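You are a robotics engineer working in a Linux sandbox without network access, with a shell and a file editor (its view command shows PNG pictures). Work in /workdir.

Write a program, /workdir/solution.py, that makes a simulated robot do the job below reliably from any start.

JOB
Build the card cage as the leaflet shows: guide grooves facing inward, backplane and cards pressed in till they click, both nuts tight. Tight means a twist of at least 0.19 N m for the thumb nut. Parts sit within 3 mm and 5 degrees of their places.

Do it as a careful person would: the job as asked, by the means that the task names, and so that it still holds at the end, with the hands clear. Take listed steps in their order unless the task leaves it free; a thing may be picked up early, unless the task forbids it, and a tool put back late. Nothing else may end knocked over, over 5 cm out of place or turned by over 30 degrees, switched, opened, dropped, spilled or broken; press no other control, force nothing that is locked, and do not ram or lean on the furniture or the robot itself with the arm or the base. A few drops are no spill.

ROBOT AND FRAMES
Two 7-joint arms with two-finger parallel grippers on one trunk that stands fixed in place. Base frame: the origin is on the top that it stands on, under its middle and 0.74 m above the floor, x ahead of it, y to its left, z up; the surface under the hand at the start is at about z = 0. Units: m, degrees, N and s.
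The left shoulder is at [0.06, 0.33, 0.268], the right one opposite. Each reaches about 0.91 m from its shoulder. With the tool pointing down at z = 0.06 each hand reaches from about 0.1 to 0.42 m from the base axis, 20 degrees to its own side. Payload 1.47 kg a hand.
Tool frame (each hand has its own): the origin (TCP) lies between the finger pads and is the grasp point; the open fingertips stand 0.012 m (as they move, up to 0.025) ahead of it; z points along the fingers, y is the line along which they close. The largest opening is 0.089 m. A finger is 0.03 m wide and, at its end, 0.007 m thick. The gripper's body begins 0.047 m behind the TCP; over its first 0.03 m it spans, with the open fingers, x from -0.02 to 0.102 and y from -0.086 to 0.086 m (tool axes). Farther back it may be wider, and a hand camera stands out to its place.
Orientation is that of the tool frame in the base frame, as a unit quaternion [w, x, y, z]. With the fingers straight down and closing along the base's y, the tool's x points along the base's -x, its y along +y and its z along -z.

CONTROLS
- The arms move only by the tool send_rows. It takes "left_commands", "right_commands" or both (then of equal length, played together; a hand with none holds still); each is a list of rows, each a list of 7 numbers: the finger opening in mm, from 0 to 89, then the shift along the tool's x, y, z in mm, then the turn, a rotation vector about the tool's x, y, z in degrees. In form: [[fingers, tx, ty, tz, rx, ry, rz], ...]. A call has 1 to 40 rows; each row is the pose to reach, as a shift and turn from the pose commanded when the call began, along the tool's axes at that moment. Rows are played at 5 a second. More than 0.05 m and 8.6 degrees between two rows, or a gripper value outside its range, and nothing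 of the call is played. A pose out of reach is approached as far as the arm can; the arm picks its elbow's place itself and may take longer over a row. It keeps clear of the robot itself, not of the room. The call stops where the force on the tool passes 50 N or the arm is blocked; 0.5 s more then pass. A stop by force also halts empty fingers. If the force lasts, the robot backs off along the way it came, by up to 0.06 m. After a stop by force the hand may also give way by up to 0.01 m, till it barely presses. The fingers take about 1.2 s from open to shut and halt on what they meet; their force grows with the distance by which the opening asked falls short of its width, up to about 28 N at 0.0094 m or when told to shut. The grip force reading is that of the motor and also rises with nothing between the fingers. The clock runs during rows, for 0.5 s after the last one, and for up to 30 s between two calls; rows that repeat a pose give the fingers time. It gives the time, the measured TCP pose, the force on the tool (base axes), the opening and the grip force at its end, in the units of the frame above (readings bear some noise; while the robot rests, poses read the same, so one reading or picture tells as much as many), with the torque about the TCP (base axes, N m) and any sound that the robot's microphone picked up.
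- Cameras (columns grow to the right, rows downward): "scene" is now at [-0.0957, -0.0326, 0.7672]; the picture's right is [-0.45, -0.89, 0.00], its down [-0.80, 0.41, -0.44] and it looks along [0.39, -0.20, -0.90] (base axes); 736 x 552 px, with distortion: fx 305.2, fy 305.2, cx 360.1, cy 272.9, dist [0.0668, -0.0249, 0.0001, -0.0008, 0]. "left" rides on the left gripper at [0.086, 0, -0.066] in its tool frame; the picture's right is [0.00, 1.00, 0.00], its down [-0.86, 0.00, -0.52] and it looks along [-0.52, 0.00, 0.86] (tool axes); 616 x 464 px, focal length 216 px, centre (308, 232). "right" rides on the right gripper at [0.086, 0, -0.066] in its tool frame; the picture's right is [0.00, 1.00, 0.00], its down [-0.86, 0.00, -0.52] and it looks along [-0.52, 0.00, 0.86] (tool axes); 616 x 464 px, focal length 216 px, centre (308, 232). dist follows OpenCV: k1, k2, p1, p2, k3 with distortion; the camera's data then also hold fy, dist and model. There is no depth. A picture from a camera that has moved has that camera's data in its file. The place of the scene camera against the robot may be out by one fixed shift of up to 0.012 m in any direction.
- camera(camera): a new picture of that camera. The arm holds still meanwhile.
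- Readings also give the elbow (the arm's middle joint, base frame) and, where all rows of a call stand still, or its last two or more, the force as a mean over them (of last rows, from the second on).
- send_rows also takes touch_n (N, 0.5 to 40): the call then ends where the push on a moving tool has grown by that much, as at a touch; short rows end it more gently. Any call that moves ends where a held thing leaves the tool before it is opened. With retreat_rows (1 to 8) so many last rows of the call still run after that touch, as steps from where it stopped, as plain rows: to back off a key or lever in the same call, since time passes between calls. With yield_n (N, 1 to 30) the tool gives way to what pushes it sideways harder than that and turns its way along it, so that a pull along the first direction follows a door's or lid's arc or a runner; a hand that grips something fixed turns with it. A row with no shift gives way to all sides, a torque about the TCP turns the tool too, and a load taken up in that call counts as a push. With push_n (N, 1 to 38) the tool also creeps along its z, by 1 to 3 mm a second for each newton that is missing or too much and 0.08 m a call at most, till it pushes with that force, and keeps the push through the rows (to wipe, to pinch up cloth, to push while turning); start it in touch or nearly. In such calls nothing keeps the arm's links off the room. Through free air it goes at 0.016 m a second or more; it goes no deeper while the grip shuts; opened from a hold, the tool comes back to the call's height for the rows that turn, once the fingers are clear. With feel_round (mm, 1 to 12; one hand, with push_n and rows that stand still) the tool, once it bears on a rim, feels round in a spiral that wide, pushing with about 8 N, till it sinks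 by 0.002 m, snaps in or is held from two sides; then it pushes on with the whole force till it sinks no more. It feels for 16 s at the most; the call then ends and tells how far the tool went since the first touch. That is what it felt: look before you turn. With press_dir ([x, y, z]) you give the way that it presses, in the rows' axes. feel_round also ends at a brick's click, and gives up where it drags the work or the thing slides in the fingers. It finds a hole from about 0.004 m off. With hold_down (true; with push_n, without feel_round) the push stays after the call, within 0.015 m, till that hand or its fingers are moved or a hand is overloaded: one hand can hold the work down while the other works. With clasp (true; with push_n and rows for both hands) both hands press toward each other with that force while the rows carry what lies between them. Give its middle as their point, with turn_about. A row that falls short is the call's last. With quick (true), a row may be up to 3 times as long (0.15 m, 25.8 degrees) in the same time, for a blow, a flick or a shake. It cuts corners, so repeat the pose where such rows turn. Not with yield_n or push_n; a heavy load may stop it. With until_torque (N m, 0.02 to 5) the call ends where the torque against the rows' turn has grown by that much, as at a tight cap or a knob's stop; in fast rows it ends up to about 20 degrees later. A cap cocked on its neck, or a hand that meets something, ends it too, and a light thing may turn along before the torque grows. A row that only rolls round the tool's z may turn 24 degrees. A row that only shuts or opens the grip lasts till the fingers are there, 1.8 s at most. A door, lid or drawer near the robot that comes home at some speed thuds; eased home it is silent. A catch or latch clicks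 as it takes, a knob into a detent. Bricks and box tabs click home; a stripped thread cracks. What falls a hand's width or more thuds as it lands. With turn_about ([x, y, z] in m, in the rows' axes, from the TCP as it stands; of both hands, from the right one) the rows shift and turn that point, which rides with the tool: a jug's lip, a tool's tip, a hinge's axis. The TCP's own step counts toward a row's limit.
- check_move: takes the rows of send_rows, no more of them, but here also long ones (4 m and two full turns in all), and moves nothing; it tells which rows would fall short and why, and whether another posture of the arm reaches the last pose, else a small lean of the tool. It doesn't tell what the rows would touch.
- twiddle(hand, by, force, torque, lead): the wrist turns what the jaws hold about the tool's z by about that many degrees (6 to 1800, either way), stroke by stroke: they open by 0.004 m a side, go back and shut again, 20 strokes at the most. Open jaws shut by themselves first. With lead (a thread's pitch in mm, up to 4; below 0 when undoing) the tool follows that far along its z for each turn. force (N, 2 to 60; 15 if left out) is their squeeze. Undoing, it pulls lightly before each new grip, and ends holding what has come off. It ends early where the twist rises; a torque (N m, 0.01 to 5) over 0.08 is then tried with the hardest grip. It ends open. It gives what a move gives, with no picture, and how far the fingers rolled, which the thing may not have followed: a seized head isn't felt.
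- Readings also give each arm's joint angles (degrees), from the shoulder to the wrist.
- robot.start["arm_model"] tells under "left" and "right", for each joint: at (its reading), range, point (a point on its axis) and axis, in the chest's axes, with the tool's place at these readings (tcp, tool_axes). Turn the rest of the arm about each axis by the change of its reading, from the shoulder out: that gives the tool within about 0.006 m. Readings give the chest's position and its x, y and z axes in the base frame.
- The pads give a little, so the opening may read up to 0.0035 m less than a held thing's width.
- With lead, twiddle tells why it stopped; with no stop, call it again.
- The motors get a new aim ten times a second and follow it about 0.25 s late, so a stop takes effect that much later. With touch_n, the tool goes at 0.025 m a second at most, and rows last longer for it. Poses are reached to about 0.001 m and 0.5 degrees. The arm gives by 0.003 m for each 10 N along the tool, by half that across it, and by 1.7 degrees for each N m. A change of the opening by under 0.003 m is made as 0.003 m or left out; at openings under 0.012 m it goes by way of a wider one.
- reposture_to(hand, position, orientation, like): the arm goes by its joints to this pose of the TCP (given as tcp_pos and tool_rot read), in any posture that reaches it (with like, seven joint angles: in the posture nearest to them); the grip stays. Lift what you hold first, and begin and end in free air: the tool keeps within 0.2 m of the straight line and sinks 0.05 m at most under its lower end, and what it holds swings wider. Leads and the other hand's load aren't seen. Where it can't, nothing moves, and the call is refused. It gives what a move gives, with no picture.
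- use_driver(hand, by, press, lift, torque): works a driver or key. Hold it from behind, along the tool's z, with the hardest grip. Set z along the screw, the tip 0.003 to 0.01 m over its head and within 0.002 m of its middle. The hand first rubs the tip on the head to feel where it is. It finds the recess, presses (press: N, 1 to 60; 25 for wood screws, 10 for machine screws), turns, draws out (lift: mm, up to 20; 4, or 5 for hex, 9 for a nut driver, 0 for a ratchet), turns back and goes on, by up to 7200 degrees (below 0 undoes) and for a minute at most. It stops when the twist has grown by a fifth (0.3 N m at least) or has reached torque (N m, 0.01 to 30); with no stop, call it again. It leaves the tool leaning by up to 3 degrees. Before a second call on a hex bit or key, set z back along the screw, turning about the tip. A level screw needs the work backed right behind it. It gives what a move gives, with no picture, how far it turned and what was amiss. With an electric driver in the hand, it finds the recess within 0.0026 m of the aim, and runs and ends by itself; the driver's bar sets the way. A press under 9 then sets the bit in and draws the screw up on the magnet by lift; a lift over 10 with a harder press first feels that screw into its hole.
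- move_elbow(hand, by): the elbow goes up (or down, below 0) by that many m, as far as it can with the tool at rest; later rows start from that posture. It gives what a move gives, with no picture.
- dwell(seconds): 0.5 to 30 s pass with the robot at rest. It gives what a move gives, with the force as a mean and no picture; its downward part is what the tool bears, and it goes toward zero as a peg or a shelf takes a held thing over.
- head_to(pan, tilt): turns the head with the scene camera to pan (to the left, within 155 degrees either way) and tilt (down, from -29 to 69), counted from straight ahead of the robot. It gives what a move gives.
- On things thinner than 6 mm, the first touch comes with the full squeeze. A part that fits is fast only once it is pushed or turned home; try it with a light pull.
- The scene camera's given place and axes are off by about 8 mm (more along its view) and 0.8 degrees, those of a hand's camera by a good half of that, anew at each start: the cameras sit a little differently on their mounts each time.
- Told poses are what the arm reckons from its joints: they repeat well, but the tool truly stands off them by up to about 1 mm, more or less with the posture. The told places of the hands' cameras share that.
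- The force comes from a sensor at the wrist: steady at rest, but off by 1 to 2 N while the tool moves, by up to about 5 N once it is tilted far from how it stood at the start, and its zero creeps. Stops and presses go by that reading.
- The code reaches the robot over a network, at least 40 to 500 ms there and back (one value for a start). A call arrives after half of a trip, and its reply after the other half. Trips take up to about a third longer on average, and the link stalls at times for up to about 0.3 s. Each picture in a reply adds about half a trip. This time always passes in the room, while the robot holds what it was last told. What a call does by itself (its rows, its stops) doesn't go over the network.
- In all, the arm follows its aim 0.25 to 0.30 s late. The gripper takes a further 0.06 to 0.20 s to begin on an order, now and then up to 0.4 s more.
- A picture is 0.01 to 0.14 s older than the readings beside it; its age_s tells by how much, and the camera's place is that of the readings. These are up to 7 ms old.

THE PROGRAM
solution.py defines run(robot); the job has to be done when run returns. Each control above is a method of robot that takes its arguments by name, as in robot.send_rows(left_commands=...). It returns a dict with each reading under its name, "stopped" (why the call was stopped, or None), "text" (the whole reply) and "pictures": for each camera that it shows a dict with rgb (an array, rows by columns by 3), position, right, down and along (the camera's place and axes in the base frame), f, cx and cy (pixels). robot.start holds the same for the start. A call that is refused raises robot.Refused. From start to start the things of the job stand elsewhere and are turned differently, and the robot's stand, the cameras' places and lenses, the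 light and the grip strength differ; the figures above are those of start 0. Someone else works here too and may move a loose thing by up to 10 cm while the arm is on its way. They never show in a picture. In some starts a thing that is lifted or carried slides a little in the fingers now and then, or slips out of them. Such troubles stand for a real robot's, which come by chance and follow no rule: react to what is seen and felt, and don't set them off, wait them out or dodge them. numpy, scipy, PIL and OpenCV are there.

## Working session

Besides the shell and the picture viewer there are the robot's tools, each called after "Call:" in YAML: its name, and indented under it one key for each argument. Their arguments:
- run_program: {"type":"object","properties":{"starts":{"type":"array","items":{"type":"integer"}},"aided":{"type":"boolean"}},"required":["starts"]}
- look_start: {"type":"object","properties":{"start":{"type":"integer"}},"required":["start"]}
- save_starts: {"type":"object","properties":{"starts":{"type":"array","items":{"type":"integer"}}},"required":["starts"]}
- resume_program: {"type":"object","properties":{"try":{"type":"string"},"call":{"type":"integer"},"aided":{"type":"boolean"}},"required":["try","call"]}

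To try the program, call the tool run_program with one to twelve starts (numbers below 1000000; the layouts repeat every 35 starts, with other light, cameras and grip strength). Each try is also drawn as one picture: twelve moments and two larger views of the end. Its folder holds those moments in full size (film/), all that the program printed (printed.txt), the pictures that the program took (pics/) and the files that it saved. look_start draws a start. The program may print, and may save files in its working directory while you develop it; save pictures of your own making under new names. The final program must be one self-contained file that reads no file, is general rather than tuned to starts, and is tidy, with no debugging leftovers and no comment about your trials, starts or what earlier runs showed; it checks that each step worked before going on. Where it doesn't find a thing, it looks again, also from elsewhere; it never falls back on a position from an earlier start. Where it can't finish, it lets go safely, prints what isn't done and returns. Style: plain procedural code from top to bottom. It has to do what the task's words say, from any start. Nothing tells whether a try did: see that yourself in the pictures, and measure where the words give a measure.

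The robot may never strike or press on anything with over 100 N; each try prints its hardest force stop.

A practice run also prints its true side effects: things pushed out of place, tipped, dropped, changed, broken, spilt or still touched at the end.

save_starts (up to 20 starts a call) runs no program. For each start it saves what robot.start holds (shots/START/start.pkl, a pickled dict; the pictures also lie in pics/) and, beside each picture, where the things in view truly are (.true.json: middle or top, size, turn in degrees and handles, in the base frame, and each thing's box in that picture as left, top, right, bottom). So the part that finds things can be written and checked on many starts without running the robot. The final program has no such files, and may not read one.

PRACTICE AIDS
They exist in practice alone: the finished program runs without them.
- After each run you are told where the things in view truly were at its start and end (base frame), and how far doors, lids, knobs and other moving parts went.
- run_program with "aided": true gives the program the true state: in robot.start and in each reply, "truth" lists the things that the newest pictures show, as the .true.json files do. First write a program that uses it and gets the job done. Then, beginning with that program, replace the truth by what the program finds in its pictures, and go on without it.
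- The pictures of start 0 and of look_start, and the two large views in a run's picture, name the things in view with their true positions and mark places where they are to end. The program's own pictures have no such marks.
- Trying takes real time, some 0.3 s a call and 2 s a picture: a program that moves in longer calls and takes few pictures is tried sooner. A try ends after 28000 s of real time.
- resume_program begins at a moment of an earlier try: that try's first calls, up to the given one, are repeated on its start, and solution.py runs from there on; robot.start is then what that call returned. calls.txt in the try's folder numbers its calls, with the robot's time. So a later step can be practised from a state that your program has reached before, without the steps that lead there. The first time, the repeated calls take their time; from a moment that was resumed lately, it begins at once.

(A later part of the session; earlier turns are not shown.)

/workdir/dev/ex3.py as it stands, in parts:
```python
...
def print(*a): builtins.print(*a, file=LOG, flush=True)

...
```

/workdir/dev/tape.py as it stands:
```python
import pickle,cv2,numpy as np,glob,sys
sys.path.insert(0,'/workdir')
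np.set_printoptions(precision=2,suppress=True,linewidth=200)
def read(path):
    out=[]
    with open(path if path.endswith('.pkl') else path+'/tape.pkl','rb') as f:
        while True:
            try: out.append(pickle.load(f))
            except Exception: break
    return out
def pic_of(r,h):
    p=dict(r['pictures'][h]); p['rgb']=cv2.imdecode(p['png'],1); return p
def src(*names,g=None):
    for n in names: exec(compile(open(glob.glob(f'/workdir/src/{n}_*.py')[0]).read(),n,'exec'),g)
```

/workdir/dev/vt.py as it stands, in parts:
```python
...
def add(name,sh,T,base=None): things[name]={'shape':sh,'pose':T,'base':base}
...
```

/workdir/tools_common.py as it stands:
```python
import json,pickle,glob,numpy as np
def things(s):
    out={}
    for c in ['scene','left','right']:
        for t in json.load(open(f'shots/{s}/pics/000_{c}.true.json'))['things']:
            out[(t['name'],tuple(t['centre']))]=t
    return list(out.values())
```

```bash
cd /workdir && cat dev/vt.py dev/tap.py dev/exp_drop.py; cat /tmp/c2.py; cat dev/ed.py; cat build.py; ls runs | tail -20
```

```text
# offline vision test helpers
from tape import *
import time,os
src(*sorted({os.path.basename(f)[0] for f in glob.glob('/workdir/src/[a-z]_*.py')}),g=globals())
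def _error(n): return ''
def _snap(n): pass
def _skip(n): pass
LOG=[]
def _log(*a): LOG.append(' '.join(map(str,a)))
from tools_common import things as truth_of
def views_of(d):
    V=[];gap={'left':89,'right':89}
    for n,a,r in read(d):
        if isinstance(r,str): continue
        if n=='camera': V.append(make_view(a['camera'],pic_of(r,a['camera']),gap[a['camera']]))
        elif 'left_finger_gap' in r: gap={h:r[h+'_finger_gap']*1000 for h in HANDS}
    return V
def reset():
    things.clear(); state.update(mount={h:np.eye(4) for h in HANDS},tool={h:np.eye(4) for h in HANDS})
def add(name,sh,T,base=None): things[name]={'shape':sh,'pose':T,'base':base}
def truth(s):
    tt=truth_of(s); out={}
    P=lambda t:pose(t['centre'][0]*1000,t['centre'][1]*1000,0,rz=t['yaw'])
    g=[t for t in tt if t['name']=='card guide']; out['nuts']=[P(t) for t in tt if t['name']=='thumb nut']
    for t in tt:
        k={'cage chassis':'cage','backplane':'board','hold-down bar':'bar'}.get(t['name'])
        if k: out[k]=P(t)@pose(rz=90*(k=='bar'))
        if t['name']=='blue card': out['rack']=P(t)@pose(-66)
    yaw=g[0]['yaw']; L=np.array([inv(pose(rz=yaw))@P(t) for t in g])[:,:2,3]; out['holder']=pose(rz=yaw)@pose(*(L.max(0)+L.min(0))/2)
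    return out
def draw(view,names,s=1,im=None):
    im=cv2.resize(view['rgb'][:,:,::-1],None,fx=s,fy=s,interpolation=cv2.INTER_CUBIC) if im is None else im; allp=[]
    for n in names:
        sm=visible_edges(n,view)
        if not len(sm[0]): continue
        w,o,_,_=trace(view,where(n),sm,2); ok=((w>0)&(abs(o)<0.9)).any(1); px=project(view,carry(inv(eye(view))@where(n),sm[0])); allp.append(px)
        for u,k in zip(px,ok): cv2.circle(im,tuple(((u+0.5)*s*16-8).astype(int)),10,(0,255,0) if k else (0,0,255),-1,cv2.LINE_AA,4)
    view['px']=np.concatenate(allp) if allp else np.zeros((1,2))
    return im
def crop(view,im,s,m=10):
    lo=np.maximum(view['px'].min(0)-m,0)*s; hi=(view['px'].max(0)+m)*s
    return im[int(lo[1]):int(hi[1]),int(lo[0]):int(hi[0])][::-1,::-1].copy()
def stack(rows):
    rs=[]
    for r in rows:
        H=max(i.shape[0] for i in r); rs.append(np.hstack([cv2.copyMakeBorder(i,0,H-i.shape[0]+3,0,3,0) for i in r]))
    W=max(i.shape[1] for i in rs); return np.vstack([cv2.copyMakeBorder(i,0,0,0,W-i.shape[1],0) for i in rs])
def old_view(f,gap=89):
    d=pickle.load(open(f,'rb')); h={'l':'left','r':'right'}[f.split('v_')[-1][0]]
    d.setdefault('cx',308); d.setdefault('cy',232); return make_view(h,d,gap)
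def mount9():
    D=pickle.load(open('/workdir/dev/D9.pkl','rb')); state['mount'].update(left=D['l'].copy(),right=D['r'].copy())
def shots_of(d,pick=None):
    """(call number, view, world, mounts, truth) for each picture of a run"""
    V=[];gap={'left':89,'right':89};k=0;off={h:[] for h in HANDS}
    for n,a,r in read(d):
        if isinstance(r,str): continue
        if n=='camera':
            h=a['camera']
            if pick and not pick(k,r): 
                p=r['pictures'][h]; c=np.eye(4); c[:3,:3]=np.array([p[x] for x in ('right','down','along')]).T; c[:3,3]=np.array(p['position'])*1000
                off[h].append(np.array(last[h+'_tcp_pos'])*1000-(c@inv(MOUNT))[:3,3]); k+=1; continue
            v=make_view(h,pic_of(r,h),gap[h]); off[h].append(np.array(last[h+'_tcp_pos'])*1000-v['tool'][:3,3])
            if int(d.split('/')[-1][:3])>=15:
                for key in ('camera','tool'): v[key]=moved(v[key],np.mean(off[h][-12:],0))
            V.append(dict(n=k,view=v,world=r['world'][0],mount=r['world'][1],truth=r.get('truth'),run=d))
        elif 'left_finger_gap' in r: gap={h:r[h+'_finger_gap']*1000 for h in HANDS}; last=r
        k+=1
    return V
def restore(s):
    if not things: list_things()
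    for n,(b,T) in s['world'].items():
        if n in things: things[n].update(base=b,pose=T.copy())
    state.update(mount={h:T.copy() for h,T in s['mount'].items()},tool={h:pose(z=9000) for h in HANDS},parked=set()); state['tool'][s['view']['hand']]=s['view']['tool']; state['reply']={s['view']['hand']+'_finger_gap':s['view']['gap']/1000}


# ================================================================ development tap (not part of the final program)
import pickle as _pickle, re as _re, traceback as _tb, time as _time
np.set_printoptions(precision=2, suppress=True, linewidth=200)
_LOG = open('log.txt', 'w'); _D = {'truth': None}
def _log(*a):
    _LOG.write(' '.join(str(tuple(round(float(v), 1) for v in x)) if isinstance(x, tuple) and all(np.isscalar(v) and not isinstance(v, str) for v in x) else str(x) for x in a) + '\n'); _LOG.flush()
def _strip(r):
    d = {k: v for k, v in r.items() if k != 'pictures'}
    d['pictures'] = {c: {**{k: v for k, v in p.items() if k != 'rgb'}, 'png': cv2.imencode('.png', p['rgb'])[1]} for c, p in (r.get('pictures') or {}).items() if c != 'scene'}
    return d
def _error(name):
    tr = _D['truth']
    if not tr: return ''
    tr = tr['things'] if isinstance(tr, dict) else tr
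    k = 'cage' if name == 'cage' else None if name in ('rack', 'holder') else kind(name)
    if k is None: return ''
    label, z = {'cage': ('cage chassis', 64), 'guide': ('card guide', 44), 'backplane': ('backplane', 7.5), 'card': (name, 48.5), 'bar': ('hold-down bar', 6), 'nut': ('thumb nut', 7)}[k]
    T = where(name); c = carry(T, (0, 0, z)); ts = [t for t in tr if t['name'] == label]
    if not ts: return '(unseen)'
    t = min(ts, key=lambda t: np.linalg.norm(np.array(t['centre']) * 1000 - c))
    return f"TRUE-EST {((np.array(t['centre']) * 1000 - c) @ T[:3, :3]).round(1)} yaw {wrap(t['yaw'] + 90 * (k == 'bar') - yaw_of(T)):.1f} tilt {t.get('tilt')}"
def _snap(label):
    _log(f'==== {label} at call {state["robot"].n}')
    _pickle.dump(({k: v for k, v in state.items() if k not in ('robot', 'reply')}, {n: {k: v for k, v in t.items() if k != 'shape'} for n, t in things.items()}), open(f'snap_{state["robot"].n}.pkl', 'wb'))
def _skip(to_do):
    while _RESUME and things[to_do[0]]['seated']: to_do.pop(0)
class _Tap:
    def __init__(self, robot):
        self._r = robot; self.start = robot.start; self.Refused = robot.Refused; self.n = _RESUME[1] if _RESUME else 0
        self.f = open('tape.pkl', 'wb'); _pickle.dump(('start', {}, _strip(robot.start)), self.f)
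    def __getattr__(self, name):
        def f(**a):
            try:
                r = getattr(self._r, name)(**a)
            except self.Refused as e:
                _pickle.dump((name, a, str(e)), self.f); self.f.flush(); _log(f'  [{self.n}] {name} REFUSED', e); raise
            self.n += 1
            if r.get('truth') is not None and name == 'camera': _D['truth'] = r['truth']
            d = _strip(r)
            if name == 'camera': d['world'] = {n: (t['base'], t['pose'].copy()) for n, t in things.items()}, dict(state.get('mount', {}))
            _pickle.dump((name, a, d), self.f); self.f.flush()
            h = a.get('hand') or a.get('camera') or ('left' if 'left_commands' in a else 'right')
            if h + '_tcp_pos' in r and name != 'check_move':
                x = ' | '.join(l for l in r['text'].split('\n') if not _re.match(r'(time_s|left_|right_|chest|head pan|left joints|right joints|stops so)', l))
                o = {k: v for k, v in a.items() if k in ('touch_n', 'by', 'torque', 'until_torque', 'push_n')}
                _log(f"  [{self.n}] {r['time_s']:.0f}s {name[:4]} {h[0]} {o or ''} p={np.array(r[h + '_tcp_pos']) * 1000} F={r[h + '_wrist_force']} M={r[h + '_moment']} g={r[h + '_finger_gap'] * 1000:.1f} {('STOP ' + r['stopped'][:90]) if r['stopped'] else ''} {x[:170] if not r['stopped'] else x.replace(r['stopped'], '')[:170]}")
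            else:
                _log(f'  [{self.n}] {name} {h}', r['text'][:200] if name == 'check_move' else '')
            return r
        return f
_run = run
def _resumed(robot):
    st, th = _pickle.load(open(f'/workdir/runs/{_RESUME[0]}/snap_{_RESUME[1]}.pkl', 'rb'))
    list_things(); state.update(st, robot=robot)
    for n, t in th.items(): things.setdefault(n, {}).update(t)
    reply = robot.start if 'left_tcp_pos' in robot.start else robot.dwell(seconds=0.5)
    note_reply(reply); state.setdefault('home', where('cage')[:3, 3])
    if things['backplane']['seated']: recolour_cage()
    return True
def run(robot):
    t = _time.process_time()
    if _RESUME: globals()['begin'] = _resumed
    try:
        _run(_Tap(robot))
    except Exception:
        _log(_tb.format_exc()); print(_tb.format_exc()[-300:])
    _log('cpu', _time.process_time() - t)


# ---- experiment: drop parts and look at them
def _drop_at(name, T, push):
    hand, grip, width = None, None, None
    fetch(name); hand = things[name]['base']
    U = raised(moved(aim_of(hand), np.r_[T[:2, 3] - aim_of(hand)[:2, 3], 0]), loaded_hand(hand))
    U = raised(upright(hand, *bearing(hand, T), 100), loaded_hand(hand))
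    go(hand, U)
    a = np.random.uniform(0, 6.28); d = np.array([np.cos(a), np.sin(a), 0]) * push
    rows = [[0.0 if k < 1 else width_ + 20, *twist(inv(U) @ moved(U, d * (k + 1)) @ pose(rx=push / 12 * (k + 1), rz=push / 5 * (k + 1))).tolist()] for width_ in [state['way']['width']] for k in range(4)]
    use('send_rows', **{hand + '_commands': rows}); state['aim'][hand] = reading(hand); state['gap'][hand] = rows[-1][0]
    put(name, NOWHERE); move(hand, gap=39, rests=3)
    _log('DROPPED', name, T[:2, 3])
    for h in (HIGH, 200):
        for roll in (-120, 0, 120):
            try:
                go(hand, upright(hand, *bearing(hand, T), h, roll)); look(hand)
            except RuntimeError as e: _log(e)
    for t in _D['truth']['things'] if isinstance(_D['truth'], dict) else _D['truth']:
        if np.linalg.norm(np.array(t['centre'][:2]) * 1000 - T[:2, 3]) < 130 and t['centre'][2] < 0.05: _log('   T', t)
def _run(robot):
    begin(robot); np.random.seed(1)
    room = solids(things); big = box(0, 0, 0, 50, 90, 90)[None]
    stops = [pose(x, y) for x in range(100, 601, 20) for y in range(-620, 621, 20)]
    stops = [T for T in stops if is_bare(T, big) and not overlap(blocks(T, big), room, 30) and 260 < min(bearing(h, T)[0] for h in HANDS) < 480]
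    used = []
    for name, push in (('guide 1', 10), ('red card', 15), ('guide 2', 25), ('first nut', 25), ('guide 3', 15), ('blue card', 25), ('guide 4', 25)):
        try:
            choose_way(name); hand = state['way']['hand']
            free = [T for T in stops if all(np.linalg.norm(T[:2, 3] - u) > 150 for u in used) and 260 < bearing(hand, T)[0] < 500 and abs(bearing(hand, T)[1]) < 80]
            if not free: continue
            T = min(free, key=lambda T: abs(bearing(hand, T)[0] - 350)); used.append(T[:2, 3])
            _drop_at(name, T, push)
        except RuntimeError as e:
            _log('TROUBLE', name, e)
            for h in HANDS:
                if load_of(h): put(load_of(h), NOWHERE)
exec(open('/tmp/b9.py').read().split('for x in D')[0])
ims=[]
for x in D:
    for s in x['shots']: s['view']['slopes']=slopes_of(s['view']['rgb'])
    restore(x['shots'][0]); name=x['name']; t=x['truth']; V=[s['view'] for s in x['shots']]; h={'guide':44,'card':48.5,'nut':7}[kind(name)]
    finds=[]; put(name,NOWHERE)
    for things['spot']['shape']['colours'],poses in rests(name):
        for cm,T in likely_places('spot',V[:3],x['xy'],(160,160)):
            m=fit_rest(name,V[:3],T,poses[:3]); finds.append((cm+m,cm,m,where('spot'),poses))
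    finds.sort(key=lambda f:-f[0]); LOG.clear()
    m=fit_rest(name,V[3:],finds[0][3],finds[0][4])
    print(x['run'][-2:],name,t['tilt'],t['yaw'],' '.join(f'{f[1]:.2f}/{f[2]:.2f}' for f in finds[:6]),'|',carry(where(name),(0,0,h))-np.array(t['centre'])*1000,f'yaw {yaw_of(where(name)):.0f}',[round(float(v),2) for v in [m]], flush=True)
    if 'card' in name:
        v=V[3]; U=inv(eye(v))@where(name); k=3
        ys,zs=np.meshgrid(np.arange(-60*k,60*k)/k,np.arange(105*k,-8*k,-1)/k); up=np.sign(where(name)[2,0])
        im=cv2.remap(v['rgb'][:,:,::-1].copy(),project(v,carry(U,np.dstack([ys*0,ys,zs]))).astype(np.float32),None,cv2.INTER_CUBIC)
        cv2.putText(im,f'x up {up} tilt {t["tilt"]}',(5,15),0,.5,(255,255,255))
        for y in range(-50,51,10): cv2.line(im,((y+60)*k,105*k),((y+60)*k,108*k+6*(y==0)),(255,255,255))
        ims.append(im)
cv2.imwrite('/tmp/o.png',stack([ims]))
def sub(f,a,b,n=1):
    p='/workdir/src/'+f; s=open(p).read(); assert s.count(a)>=1,(f,a); open(p,'w').write(s.replace(a,b) if n==0 else s.replace(a,b,n))
def between(f,a,b,new):
    p='/workdir/src/'+f; s=open(p).read(); i=s.index(a); j=s.index(b,i) if b else len(s); open(p,'w').write(s[:i]+new+s[j:])
def append(f,new):
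    open('/workdir/src/'+f,'a').write(new)
"""build.py final | dev [run_folder call]"""
import sys,glob,re,py_compile
text=''.join(open(f).read() for f in sorted(glob.glob('/workdir/src/[a-z]_*.py')))
if sys.argv[1]=='final':
    text=''.join(l for l in text.splitlines(True) if not re.match(r'\s*_(log|snap|skip)\(',l))
else:
    text+=f"\n_RESUME = {(sys.argv[2], int(sys.argv[3])) if len(sys.argv)>2 else None}\n"+open('/workdir/dev/tap.py').read()
open('/workdir/solution.py','w').write(text); py_compile.compile('/workdir/solution.py',doraise=True)
023_start55
023_start56
023_start57
023_start58
023_start59
023_start60
023_start61
023_start62
023_start63
023_start65
023_start66
024_start1
024_start12
024_start14
024_start23
024_start7
025_start1
025_start12
025_start23
025_start7
```

```bash
cd /workdir && grep -h -E "locate|LOST" runs/02[23]_start*/log.txt | cut -c1-150 | head -70; cat /tmp/b9.py | head -30
```

```text
LOST backplane [173.4  596.45 148.49  -0.02   0.01 -65.63]
   locate backplane cage 0.09 [ 0.23  1.07  0.08 -0.1  -0.51 -1.05] (unseen)
   locate backplane cage 0.13 [-1.78  3.77  9.97  1.44 -0.22  0.01] (unseen)
   locate backplane cage 0.1 [-0.47 -0.69 26.83  2.06  5.01 -1.46] (unseen)
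LOST backplane [173.66 103.17 150.11  -0.03   0.02 118.82]
   locate backplane cage 0.04 [-0.28 -1.61 -0.15  0.19  0.19 -0.03] TRUE-EST [-131.6  188.6  -14.4] yaw 129.9 tilt 0
   locate backplane cage 0.06 [ 0.45 -3.63  7.24 -2.47 -0.93  0.24] TRUE-EST [-131.6  191.6  -10.4] yaw 129.7 tilt 0
   locate backplane cage 0.08 [ 6.3  -3.16 12.1   1.82  0.56 -0.09] TRUE-EST [-138.2  189.3  -33. ] yaw 130.0 tilt 0
   locate guide 5 cage 0.7 [ 0.18 -0.09  0.18  0.02  0.    0.  ] TRUE-EST [-1.2  0.7 -0.6] yaw 0.0 tilt 0
   locate guide 5 cage 0.62 [ 0.69  1.42  0.4   0.99 -0.3   0.33] TRUE-EST [-1.4 -0.1 -0.8] yaw -0.3 tilt 0
   locate guide 5 cage 0.64 [ 1.04  1.5   0.47  1.05 -0.56  0.59] TRUE-EST [-1.6 -0.1 -0.9] yaw -0.6 tilt 0
   locate guide 6 cage 0.62 [ 0.09 -0.06  0.06  0.22  0.21  0.03] TRUE-EST [-1.   0.  -0.8] yaw -0.1 tilt 0
   locate guide 6 cage 0.63 [ 0.32 -0.04  0.17  0.24  0.08  0.18] TRUE-EST [-1.1  0.  -0.9] yaw -0.2 tilt 0
   locate guide 6 cage 0.61 [0.17 0.6  0.23 0.68 0.17 0.24] TRUE-EST [-1.1 -0.3 -0.9] yaw -0.3 tilt 0
LOST guide 3 [539.75 328.71 129.23   0.02   0.13  44.82]
   locate guide 3 holder 0.76 [-0.35  0.38  0.13 -0.38 -0.22  0.22] TRUE-EST [1.3 0.1 0.4] yaw -0.1 tilt 0
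   locate guide 3 holder 0.75 [-0.68  0.51  0.42 -0.33  0.02  0.68] TRUE-EST [1.4 0.  0.1] yaw -0.6 tilt 0
   locate guide 3 holder 0.81 [-0.24  0.18  0.47 -0.53 -0.23  1.07] TRUE-EST [1.2 0.2 0. ] yaw -0.9 tilt 0
   locate bar cage 0.33 [-0.31 -1.18  0.81  1.05  0.26 -0.67] TRUE-EST [-0.4  1.7 11.2] yaw 0.1 tilt 6
   locate bar cage 0.31 [ 0.08 -2.45  0.27  3.43  0.1  -0.34] TRUE-EST [-0.7  3.7 11.6] yaw -0.3 tilt 6
   locate bar cage 0.41 [-2.63  2.06 14.78 -6.31  3.55 -1.94] TRUE-EST [ 1.9 -2.2 -2.8] yaw 1.3 tilt 6
LOST bar [    0.     0. -5000.     0.     0.     0.]
   locate bar cage 0.36 [-0.1  -0.32  0.86  1.53  0.12 -0.6 ] TRUE-EST [-2.2 -0.6 11.4] yaw -0.0 tilt 6
   locate bar cage 0.36 [-0.12 -1.81  3.61  1.97 -0.17 -0.68] TRUE-EST [-2.1  0.9  8.6] yaw 0.1 tilt 6
   locate bar cage 0.43 [-2.08 -1.09 16.27 -6.56  1.97 -1.73] TRUE-EST [-0.2 -0.5 -4.1] yaw 1.1 tilt 6
LOST bar [    0.     0. -5000.     0.     0.     0.]
   locate bar cage 0.35 [ 0.26 -1.55  1.01  1.28  0.01 -0.65] TRUE-EST [-2.3  0.9 11.4] yaw 0.1 tilt 6
   locate bar cage 0.35 [-0.29 -1.14  6.44  1.23 -0.06 -0.71] TRUE-EST [-1.8  0.3  6. ] yaw 0.1 tilt 6
   locate bar cage 0.53 [-3.32 -0.62 14.17 -5.12  5.76 -2.44] TRUE-EST [ 0.9 -0.8 -1.6] yaw 1.9 tilt 6
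   locate bar cage 0.4 [-1.94 -0.46  1.17  0.59 -0.1   1.25] TRUE-EST [ 2.1 -1.4 11.7] yaw -2.5 tilt 7
   locate bar cage 0.45 [-0.65 -0.03  6.29  3.33  1.68  0.48] TRUE-EST [ 0.4 -1.2  6.7] yaw -1.7 tilt 7
   locate bar cage 0.58 [ 2.01 -0.35 11.68  6.9  -3.68 -0.89] TRUE-EST [-1.4 -0.8  1.4] yaw -0.3 tilt 7
LOST first nut [ 388.68 -237.93  201.18   -0.86   -0.35  -69.83]
   locate first nut cage 0.12 [ 2.79  1.14 -0.18 -0.29  0.62  0.02] TRUE-EST [ 285.9 -774.9 -116.4] yaw 71.6 tilt 90
   locate first nut cage 0.15 [-0.37  6.94 -7.71 -1.81 -0.2   0.03] TRUE-EST [ 287.4 -777.7 -133.7] yaw 71.6 tilt 90
   locate first nut cage 0.23 [-0.63  7.   -7.67 -2.05 -0.39 -0.11] TRUE-EST [ 289.2 -776.5 -138. ] yaw 71.8 tilt 90
LOST first nut [    0.     0. -5000.     0.     0.     0.]
   locate first nut cage 0.14 [ 2.99  0.82  0.03 -0.17  0.66  0.03] TRUE-EST [ 285.7 -774.9 -114.8] yaw 71.6 tilt 90
   locate first nut cage 0.21 [ 3.96  0.62  0.52 -0.01  0.82  0.05] TRUE-EST [ 284.7 -775.1 -112.3] yaw 71.6 tilt 90
   locate first nut cage 0.19 [-1.14  6.85 -6.53 -2.16 -0.31 -0.43] TRUE-EST [ 294.2 -774.5 -140.1] yaw 72.1 tilt 90
LOST first nut [    0.     0. -5000.     0.     0.     0.]
   locate first nut cage 0.12 [ 2.74  0.86  0.   -0.22  0.65  0.03] TRUE-EST [ 285.1 -775.1 -115.5] yaw 71.6 tilt 90
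   locate first nut cage 0.21 [-0.5   8.55 -2.14 -1.86 -0.45  0.01] TRUE-EST [ 286.4 -779.2 -141.2] yaw 71.6 tilt 90
   locate first nut cage 0.16 [ -0.36   7.8  -16.81  -3.32  -0.07   0.2 ] TRUE-EST [ 284.4 -776.7 -144.5] yaw 71.4 tilt 90
LOST first nut [    0.     0. -5000.     0.     0.     0.]
   locate first nut cage 0.11 [ 2.65  1.17 -0.09 -0.3   0.63  0.02] TRUE-EST [ 286.5 -774.8 -116.6] yaw 71.7 tilt 90
   locate first nut cage 0.21 [-0.83  8.86 -0.15 -2.67 -0.55 -0.17] TRUE-EST [ 290.1 -776.1 -154.8] yaw 71.9 tilt 90
   locate first nut cage 0.12 [ -0.33   7.38 -17.72  -3.24   0.08  -0.28] TRUE-EST [ 292.5 -773.7 -141.7] yaw 72.0 tilt 90
LOST first nut [    0.     0. -5000.     0.     0.     0.]
   locate first nut cage 0.12 [ 2.44  0.94 -0.15 -0.22  0.57  0.01] TRUE-EST [ 286.8 -774.6 -116. ] yaw 71.7 tilt 90
   locate first nut cage 0.22 [-0.83 -8.8  -3.89  1.29 -0.34  0.2 ] TRUE-EST [ 285.8 -768.5  -96.5] yaw 71.5 tilt 90
   locate first nut cage 0.24 [ -0.78   8.8  -19.36  -0.32  -0.37   0.43] TRUE-EST [ 282.6 -784.5 -102.8] yaw 71.3 tilt 90
LOST first nut [    0.     0. -5000.     0.     0.     0.]
   locate first nut cage 0.13 [ 2.84  0.73 -0.12 -0.21  0.69  0.  ] TRUE-EST [ 286.7 -774.3 -115. ] yaw 71.7 tilt 90
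   locate first nut cage 0.12 [-1.05  8.6  -1.05 -2.18 -0.42 -0.01] TRUE-EST [ 288.5 -777.8 -146.6] yaw 71.7 tilt 90
   locate first nut cage 0.16 [-0.37  6.34 -9.75 -2.28 -0.23 -0.31] TRUE-EST [ 292.4 -774.1 -138.2] yaw 72.0 tilt 90
LOST guide 7 [ 349.45 -157.53  163.78    0.18    0.2  -112.15]
   locate guide 7 holder 0.11 [-0.06  0.82 -0.07 -1.09  0.02 -0.03] TRUE-EST [40.8 -1.6  0.6] yaw 0.1 tilt 0
   locate guide 7 holder 0.13 [-0.11  2.99  0.16 -7.97  0.08 -0.14] TRUE-EST [40.9 -9.  -0.4] yaw 0.3 tilt 0
   locate guide 7 holder 0.1 [ 8.49  1.37 -9.96  3.54  6.41 -1.32] TRUE-EST [26.   2.8 13.7] yaw 1.4 tilt 0
   locate guide 7 cage 0.26 [ 0.44 -0.14 -0.13  0.19  0.58 -0.01] TRUE-EST [-40.9   0.6  -0.1] yaw -0.0 tilt 0
   locate guide 7 cage 0.28 [ 1.14  0.41 -0.16  0.46  0.2   0.04] TRUE-EST [-41.3   0.3   0.2] yaw -0.1 tilt 0
   locate guide 7 cage 0.16 [  1.69 -12.5   10.51   5.84   2.32   0.09] TRUE-EST [-42.9  16.1 -13.5] yaw -0.1 tilt 0
LOST guide 7 [    0.     0. -5000.     0.     0.     0.]
   locate guide 7 holder 0.05 [-0.06  1.22 -0.05 -1.81 -0.03  0.01] TRUE-EST [40.8 -2.8  0.4] yaw -0.0 tilt 0
   locate guide 7 holder 0.1 [-0.06  5.4  -1.45 -6.76  0.04 -0.23] TRUE-EST [ 40.8 -10.8   1. ] yaw 0.2 tilt 0
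   locate guide 7 holder 0.17 [ -0.29   2.67 -14.52  -6.77   0.35  -0.12] TRUE-EST [40.7 -9.7 14.5] yaw 0.1 tilt 0
   locate guide 7 cage 0.27 [ 0.47 -0.3  -0.38  0.31  0.58  0.01] TRUE-EST [-41.    0.7  -0. ] yaw -0.1 tilt 0
   locate guide 7 cage 0.3 [ 1.26 -0.16 -1.58  0.01  0.01  0.2 ] TRUE-EST [-41.3   0.5   1.5] yaw -0.3 tilt 0
   locate guide 7 cage 0.27 [ 1.91 -0.79 -2.95 -0.27 -0.62  0.34] TRUE-EST [-41.4   1.    3.4] yaw -0.4 tilt 0
import sys; sys.path.insert(0,'/workdir/dev')
from vt import *
np.set_printoptions(precision=1,suppress=True,linewidth=200)
D=pickle.load(open('dev/drops.pkl','rb'))
for x in D:
    for s in x['shots']: s['view']['slopes']=slopes_of(s['view']['rgb'])
    restore(x['shots'][0]); name=x['name']; t=x['truth']; V=[s['view'] for s in x['shots']]
    LOG.clear(); t0=time.time(); m=find_resting(name,V[:3]); h={'guide':44,'card':48.5,'nut':7}[kind(name)]
    c=carry(where(name),(0,0,h)); n1=len(LOG); t1=time.time()-t0
    LOG.clear(); m2=find_resting(name,V[3:],where('spot')[:2,3],(24,24)) if m>0 else 0; c2=carry(where(name),(0,0,h))
    print(x['run'][-2:],name,t['tilt'],t['yaw'],f'far {m:.2f}',c-np.array(t['centre'])*1000,n1,f'{t1:.0f}s near {m2:.2f}',c2-np.array(t['centre'])*1000,f'tilt {np.degrees(np.arccos(where(name)[2,2])):.0f} yaw {yaw_of(where(name)):.0f}',' '.join(l.split()[3][1:] for l in LOG),flush=True)
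```

```bash
cd /workdir && ls runs/023_start60 | head -30; grep -n -B12 -A3 "LOST first nut" runs/023_start60/log.txt | head -40 | cut -c1-220; python3 - <<'E'
import sys; sys.path.insert(0,'/workdir/dev')
from vt import *
R=[r for n,a,r in read('/workdir/runs/023_start60') if not isinstance(r,str) and r.get('truth')]
seen=set()
for r in R[-80:]:
    tr=r['truth']; tr=tr['things'] if isinstance(tr,dict) else tr
    for t in tr:
        if t['name']=='thumb nut':
            k=tuple(np.round(t['centre'],3))
            if k not in seen: seen.add(k); print(r.get('time_s'),t)
E
```

```text
calls.txt
film
film.png
log.txt
pics
printed.txt
snap_109.pkl
snap_126.pkl
snap_144.pkl
snap_163.pkl
snap_180.pkl
snap_197.pkl
snap_223.pkl
snap_244.pkl
snap_265.pkl
snap_286.pkl
snap_303.pkl
snap_34.pkl
snap_56.pkl
snap_73.pkl
snap_91.pkl
solution.py
tape.pkl
510-  [305] camera right 
511-   refit first nut 1.0 [ 0.67  0.64 -0.28 -0.    0.01 -0.03] TRUE-EST [ 0.1 -0.5 -0. ] yaw -143.0 tilt 0
512-  [306] 446s send r  p=[ 288.  -356.4  173.8] F=[-0.1, 0.8, 0.4] M=[-0.11, -0.02, -0.01] g=38.4  
513-  [307] 447s send r  p=[ 288.2 -356.8   51.5] F=[-0.2, 0.8, 0.5] M=[-0.1, -0.04, 0.0] g=38.4  
514-  [308] camera right 
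515-   refit first nut 0.94 [-0.31 -0.02  0.03  0.    0.    0.01] TRUE-EST [ 0.4 -0.5 -0.1] yaw -143.0 tilt 0
516-  [309] 449s send r {'touch_n': 5} p=[ 288.  -356.5   27.6] F=[-0.2, 0.8, 0.5] M=[-0.11, -0.04, 0.0] g=38.4  
517-  [310] 451s send r  p=[ 288.  -356.4   27.6] F=[-0.1, 0.8, 0.6] M=[-0.09, -0.03, 0.0] g=24.8  
518-  [311] 452s send r  p=[ 287.5 -356.7  177.5] F=[0.1, 0.9, 0.1] M=[-0.12, 0.01, -0.02] g=24.8  
519-  [312] 454s repo r  p=[ 387.3 -225.3  227.7] F=[-5.7, 13.9, -1.7] M=[-1.38, -0.58, 0.05] g=0.0 STOP stopped (right hand): the held thing left the tool; the commanded pose is now the measured heard: thud, thud | 
520-TROUBLE first nut stopped (right hand): the held thing left the tool; the commanded pose is now the measured one
521-  [313] 456s send r  p=[ 388.3 -237.7  228.7] F=[-0.1, 0.8, 0.4] M=[-0.11, -0.02, 0.0] g=0.0  
522:LOST first nut [ 388.68 -237.93  201.18   -0.86   -0.35  -69.83]
523-  [314] 457s send r  p=[ 388.3 -237.7  228.7] F=[-0.2, 0.9, 0.4] M=[-0.12, -0.03, 0.0] g=26.0  
524-  [315] 458s repo r  p=[ 259.8 -265.7  330. ] F=[-0.1, 0.8, 0.7] M=[-0.11, -0.03, -0.02] g=26.0  
525-  [316] 461s repo r  p=[   5.4 -532.5  330.1] F=[0.1, 0.7, 0.4] M=[-0.1, 0.01, 0.0] g=26.0  
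--
593-  [375] 581s repo r  p=[ 360.5 -329.8  330.3] F=[-0.3, 0.7, 0.7] M=[-0.1, -0.04, -0.01] g=26.0  
594-  [376] camera right 
595-   cand first nut [ 209.85 -663.72   -0.02] 0.64 0.28
596-  [377] 587s repo r  p=[162.4 -48.4 330. ] F=[0.0, 0.7, 0.8] M=[-0.09, 0.01, -0.01] g=26.0  
597-  [378] camera right 
598-  [379] 590s repo r  p=[162.6 -48.2 330.6] F=[-0.1, 0.5, 0.4] M=[-0.07, 0.0, 0.0] g=26.0  
599-  [380] camera right 
600-  [381] 593s repo r  p=[162.9 -48.1 330.2] F=[-0.2, 0.7, 0.5] M=[-0.09, -0.02, 0.01] g=26.0  
601-  [382] camera right 
602-   cand first nut [ 209.85 -663.72   -0.02] 0.67 0.28
603-TROUBLE first nut not found: first nut
604-  [383] 595s send r  p=[162.9 -48.  330.2] F=[-0.1, 0.6, 0.5] M=[-0.09, 0.01, 0.01] g=26.0  
605:LOST first nut [    0.     0. -5000.     0.     0.     0.]
606-  [384] 596s send r  p=[162.9 -48.1 330.2] F=[-0.2, 0.8, 0.6] M=[-0.11, -0.02, 0.01] g=34.0  
607-  [385] 599s repo r  p=[ 131.7 -132.8  329.8] F=[-0.3, 0.7, 0.8] M=[-0.09, -0.03, 0.0] g=34.0  
608-  [386] 604s repo r  p=[   5.5 -533.1  329.7] F=[0.1, 0.9, 0.6] M=[-0.12, 0.02, -0.01] g=34.0  
--
677-  [445] 723s repo r  p=[ 360.3 -329.9  329.4] F=[-0.4, 0.2, 0.8] M=[-0.01, -0.07, 0.01] g=34.0  
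678-  [446] camera right 
679-   cand first nut [ 212.06 -648.57   -0.02] 0.62 0.34
680-  [447] 728s repo r  p=[162.2 -47.9 329.8] F=[-0.8, 0.3, 0.5] M=[-0.02, -0.11, 0.01] g=34.0  
681-  [448] camera right 
682-  [449] 732s repo r  p=[162.2 -47.8 330.2] F=[-0.5, 0.5, 0.6] M=[-0.06, -0.07, 0.0] g=34.0  
1148.5 {'name': 'thumb nut', 'centre': [0.209, -0.654, 0.013], 'size': [0.025, 0.025, 0.014], 'yaw': 41.0, 'tilt': 90, 'foot_top_z': [0.0, 0.026]}
```

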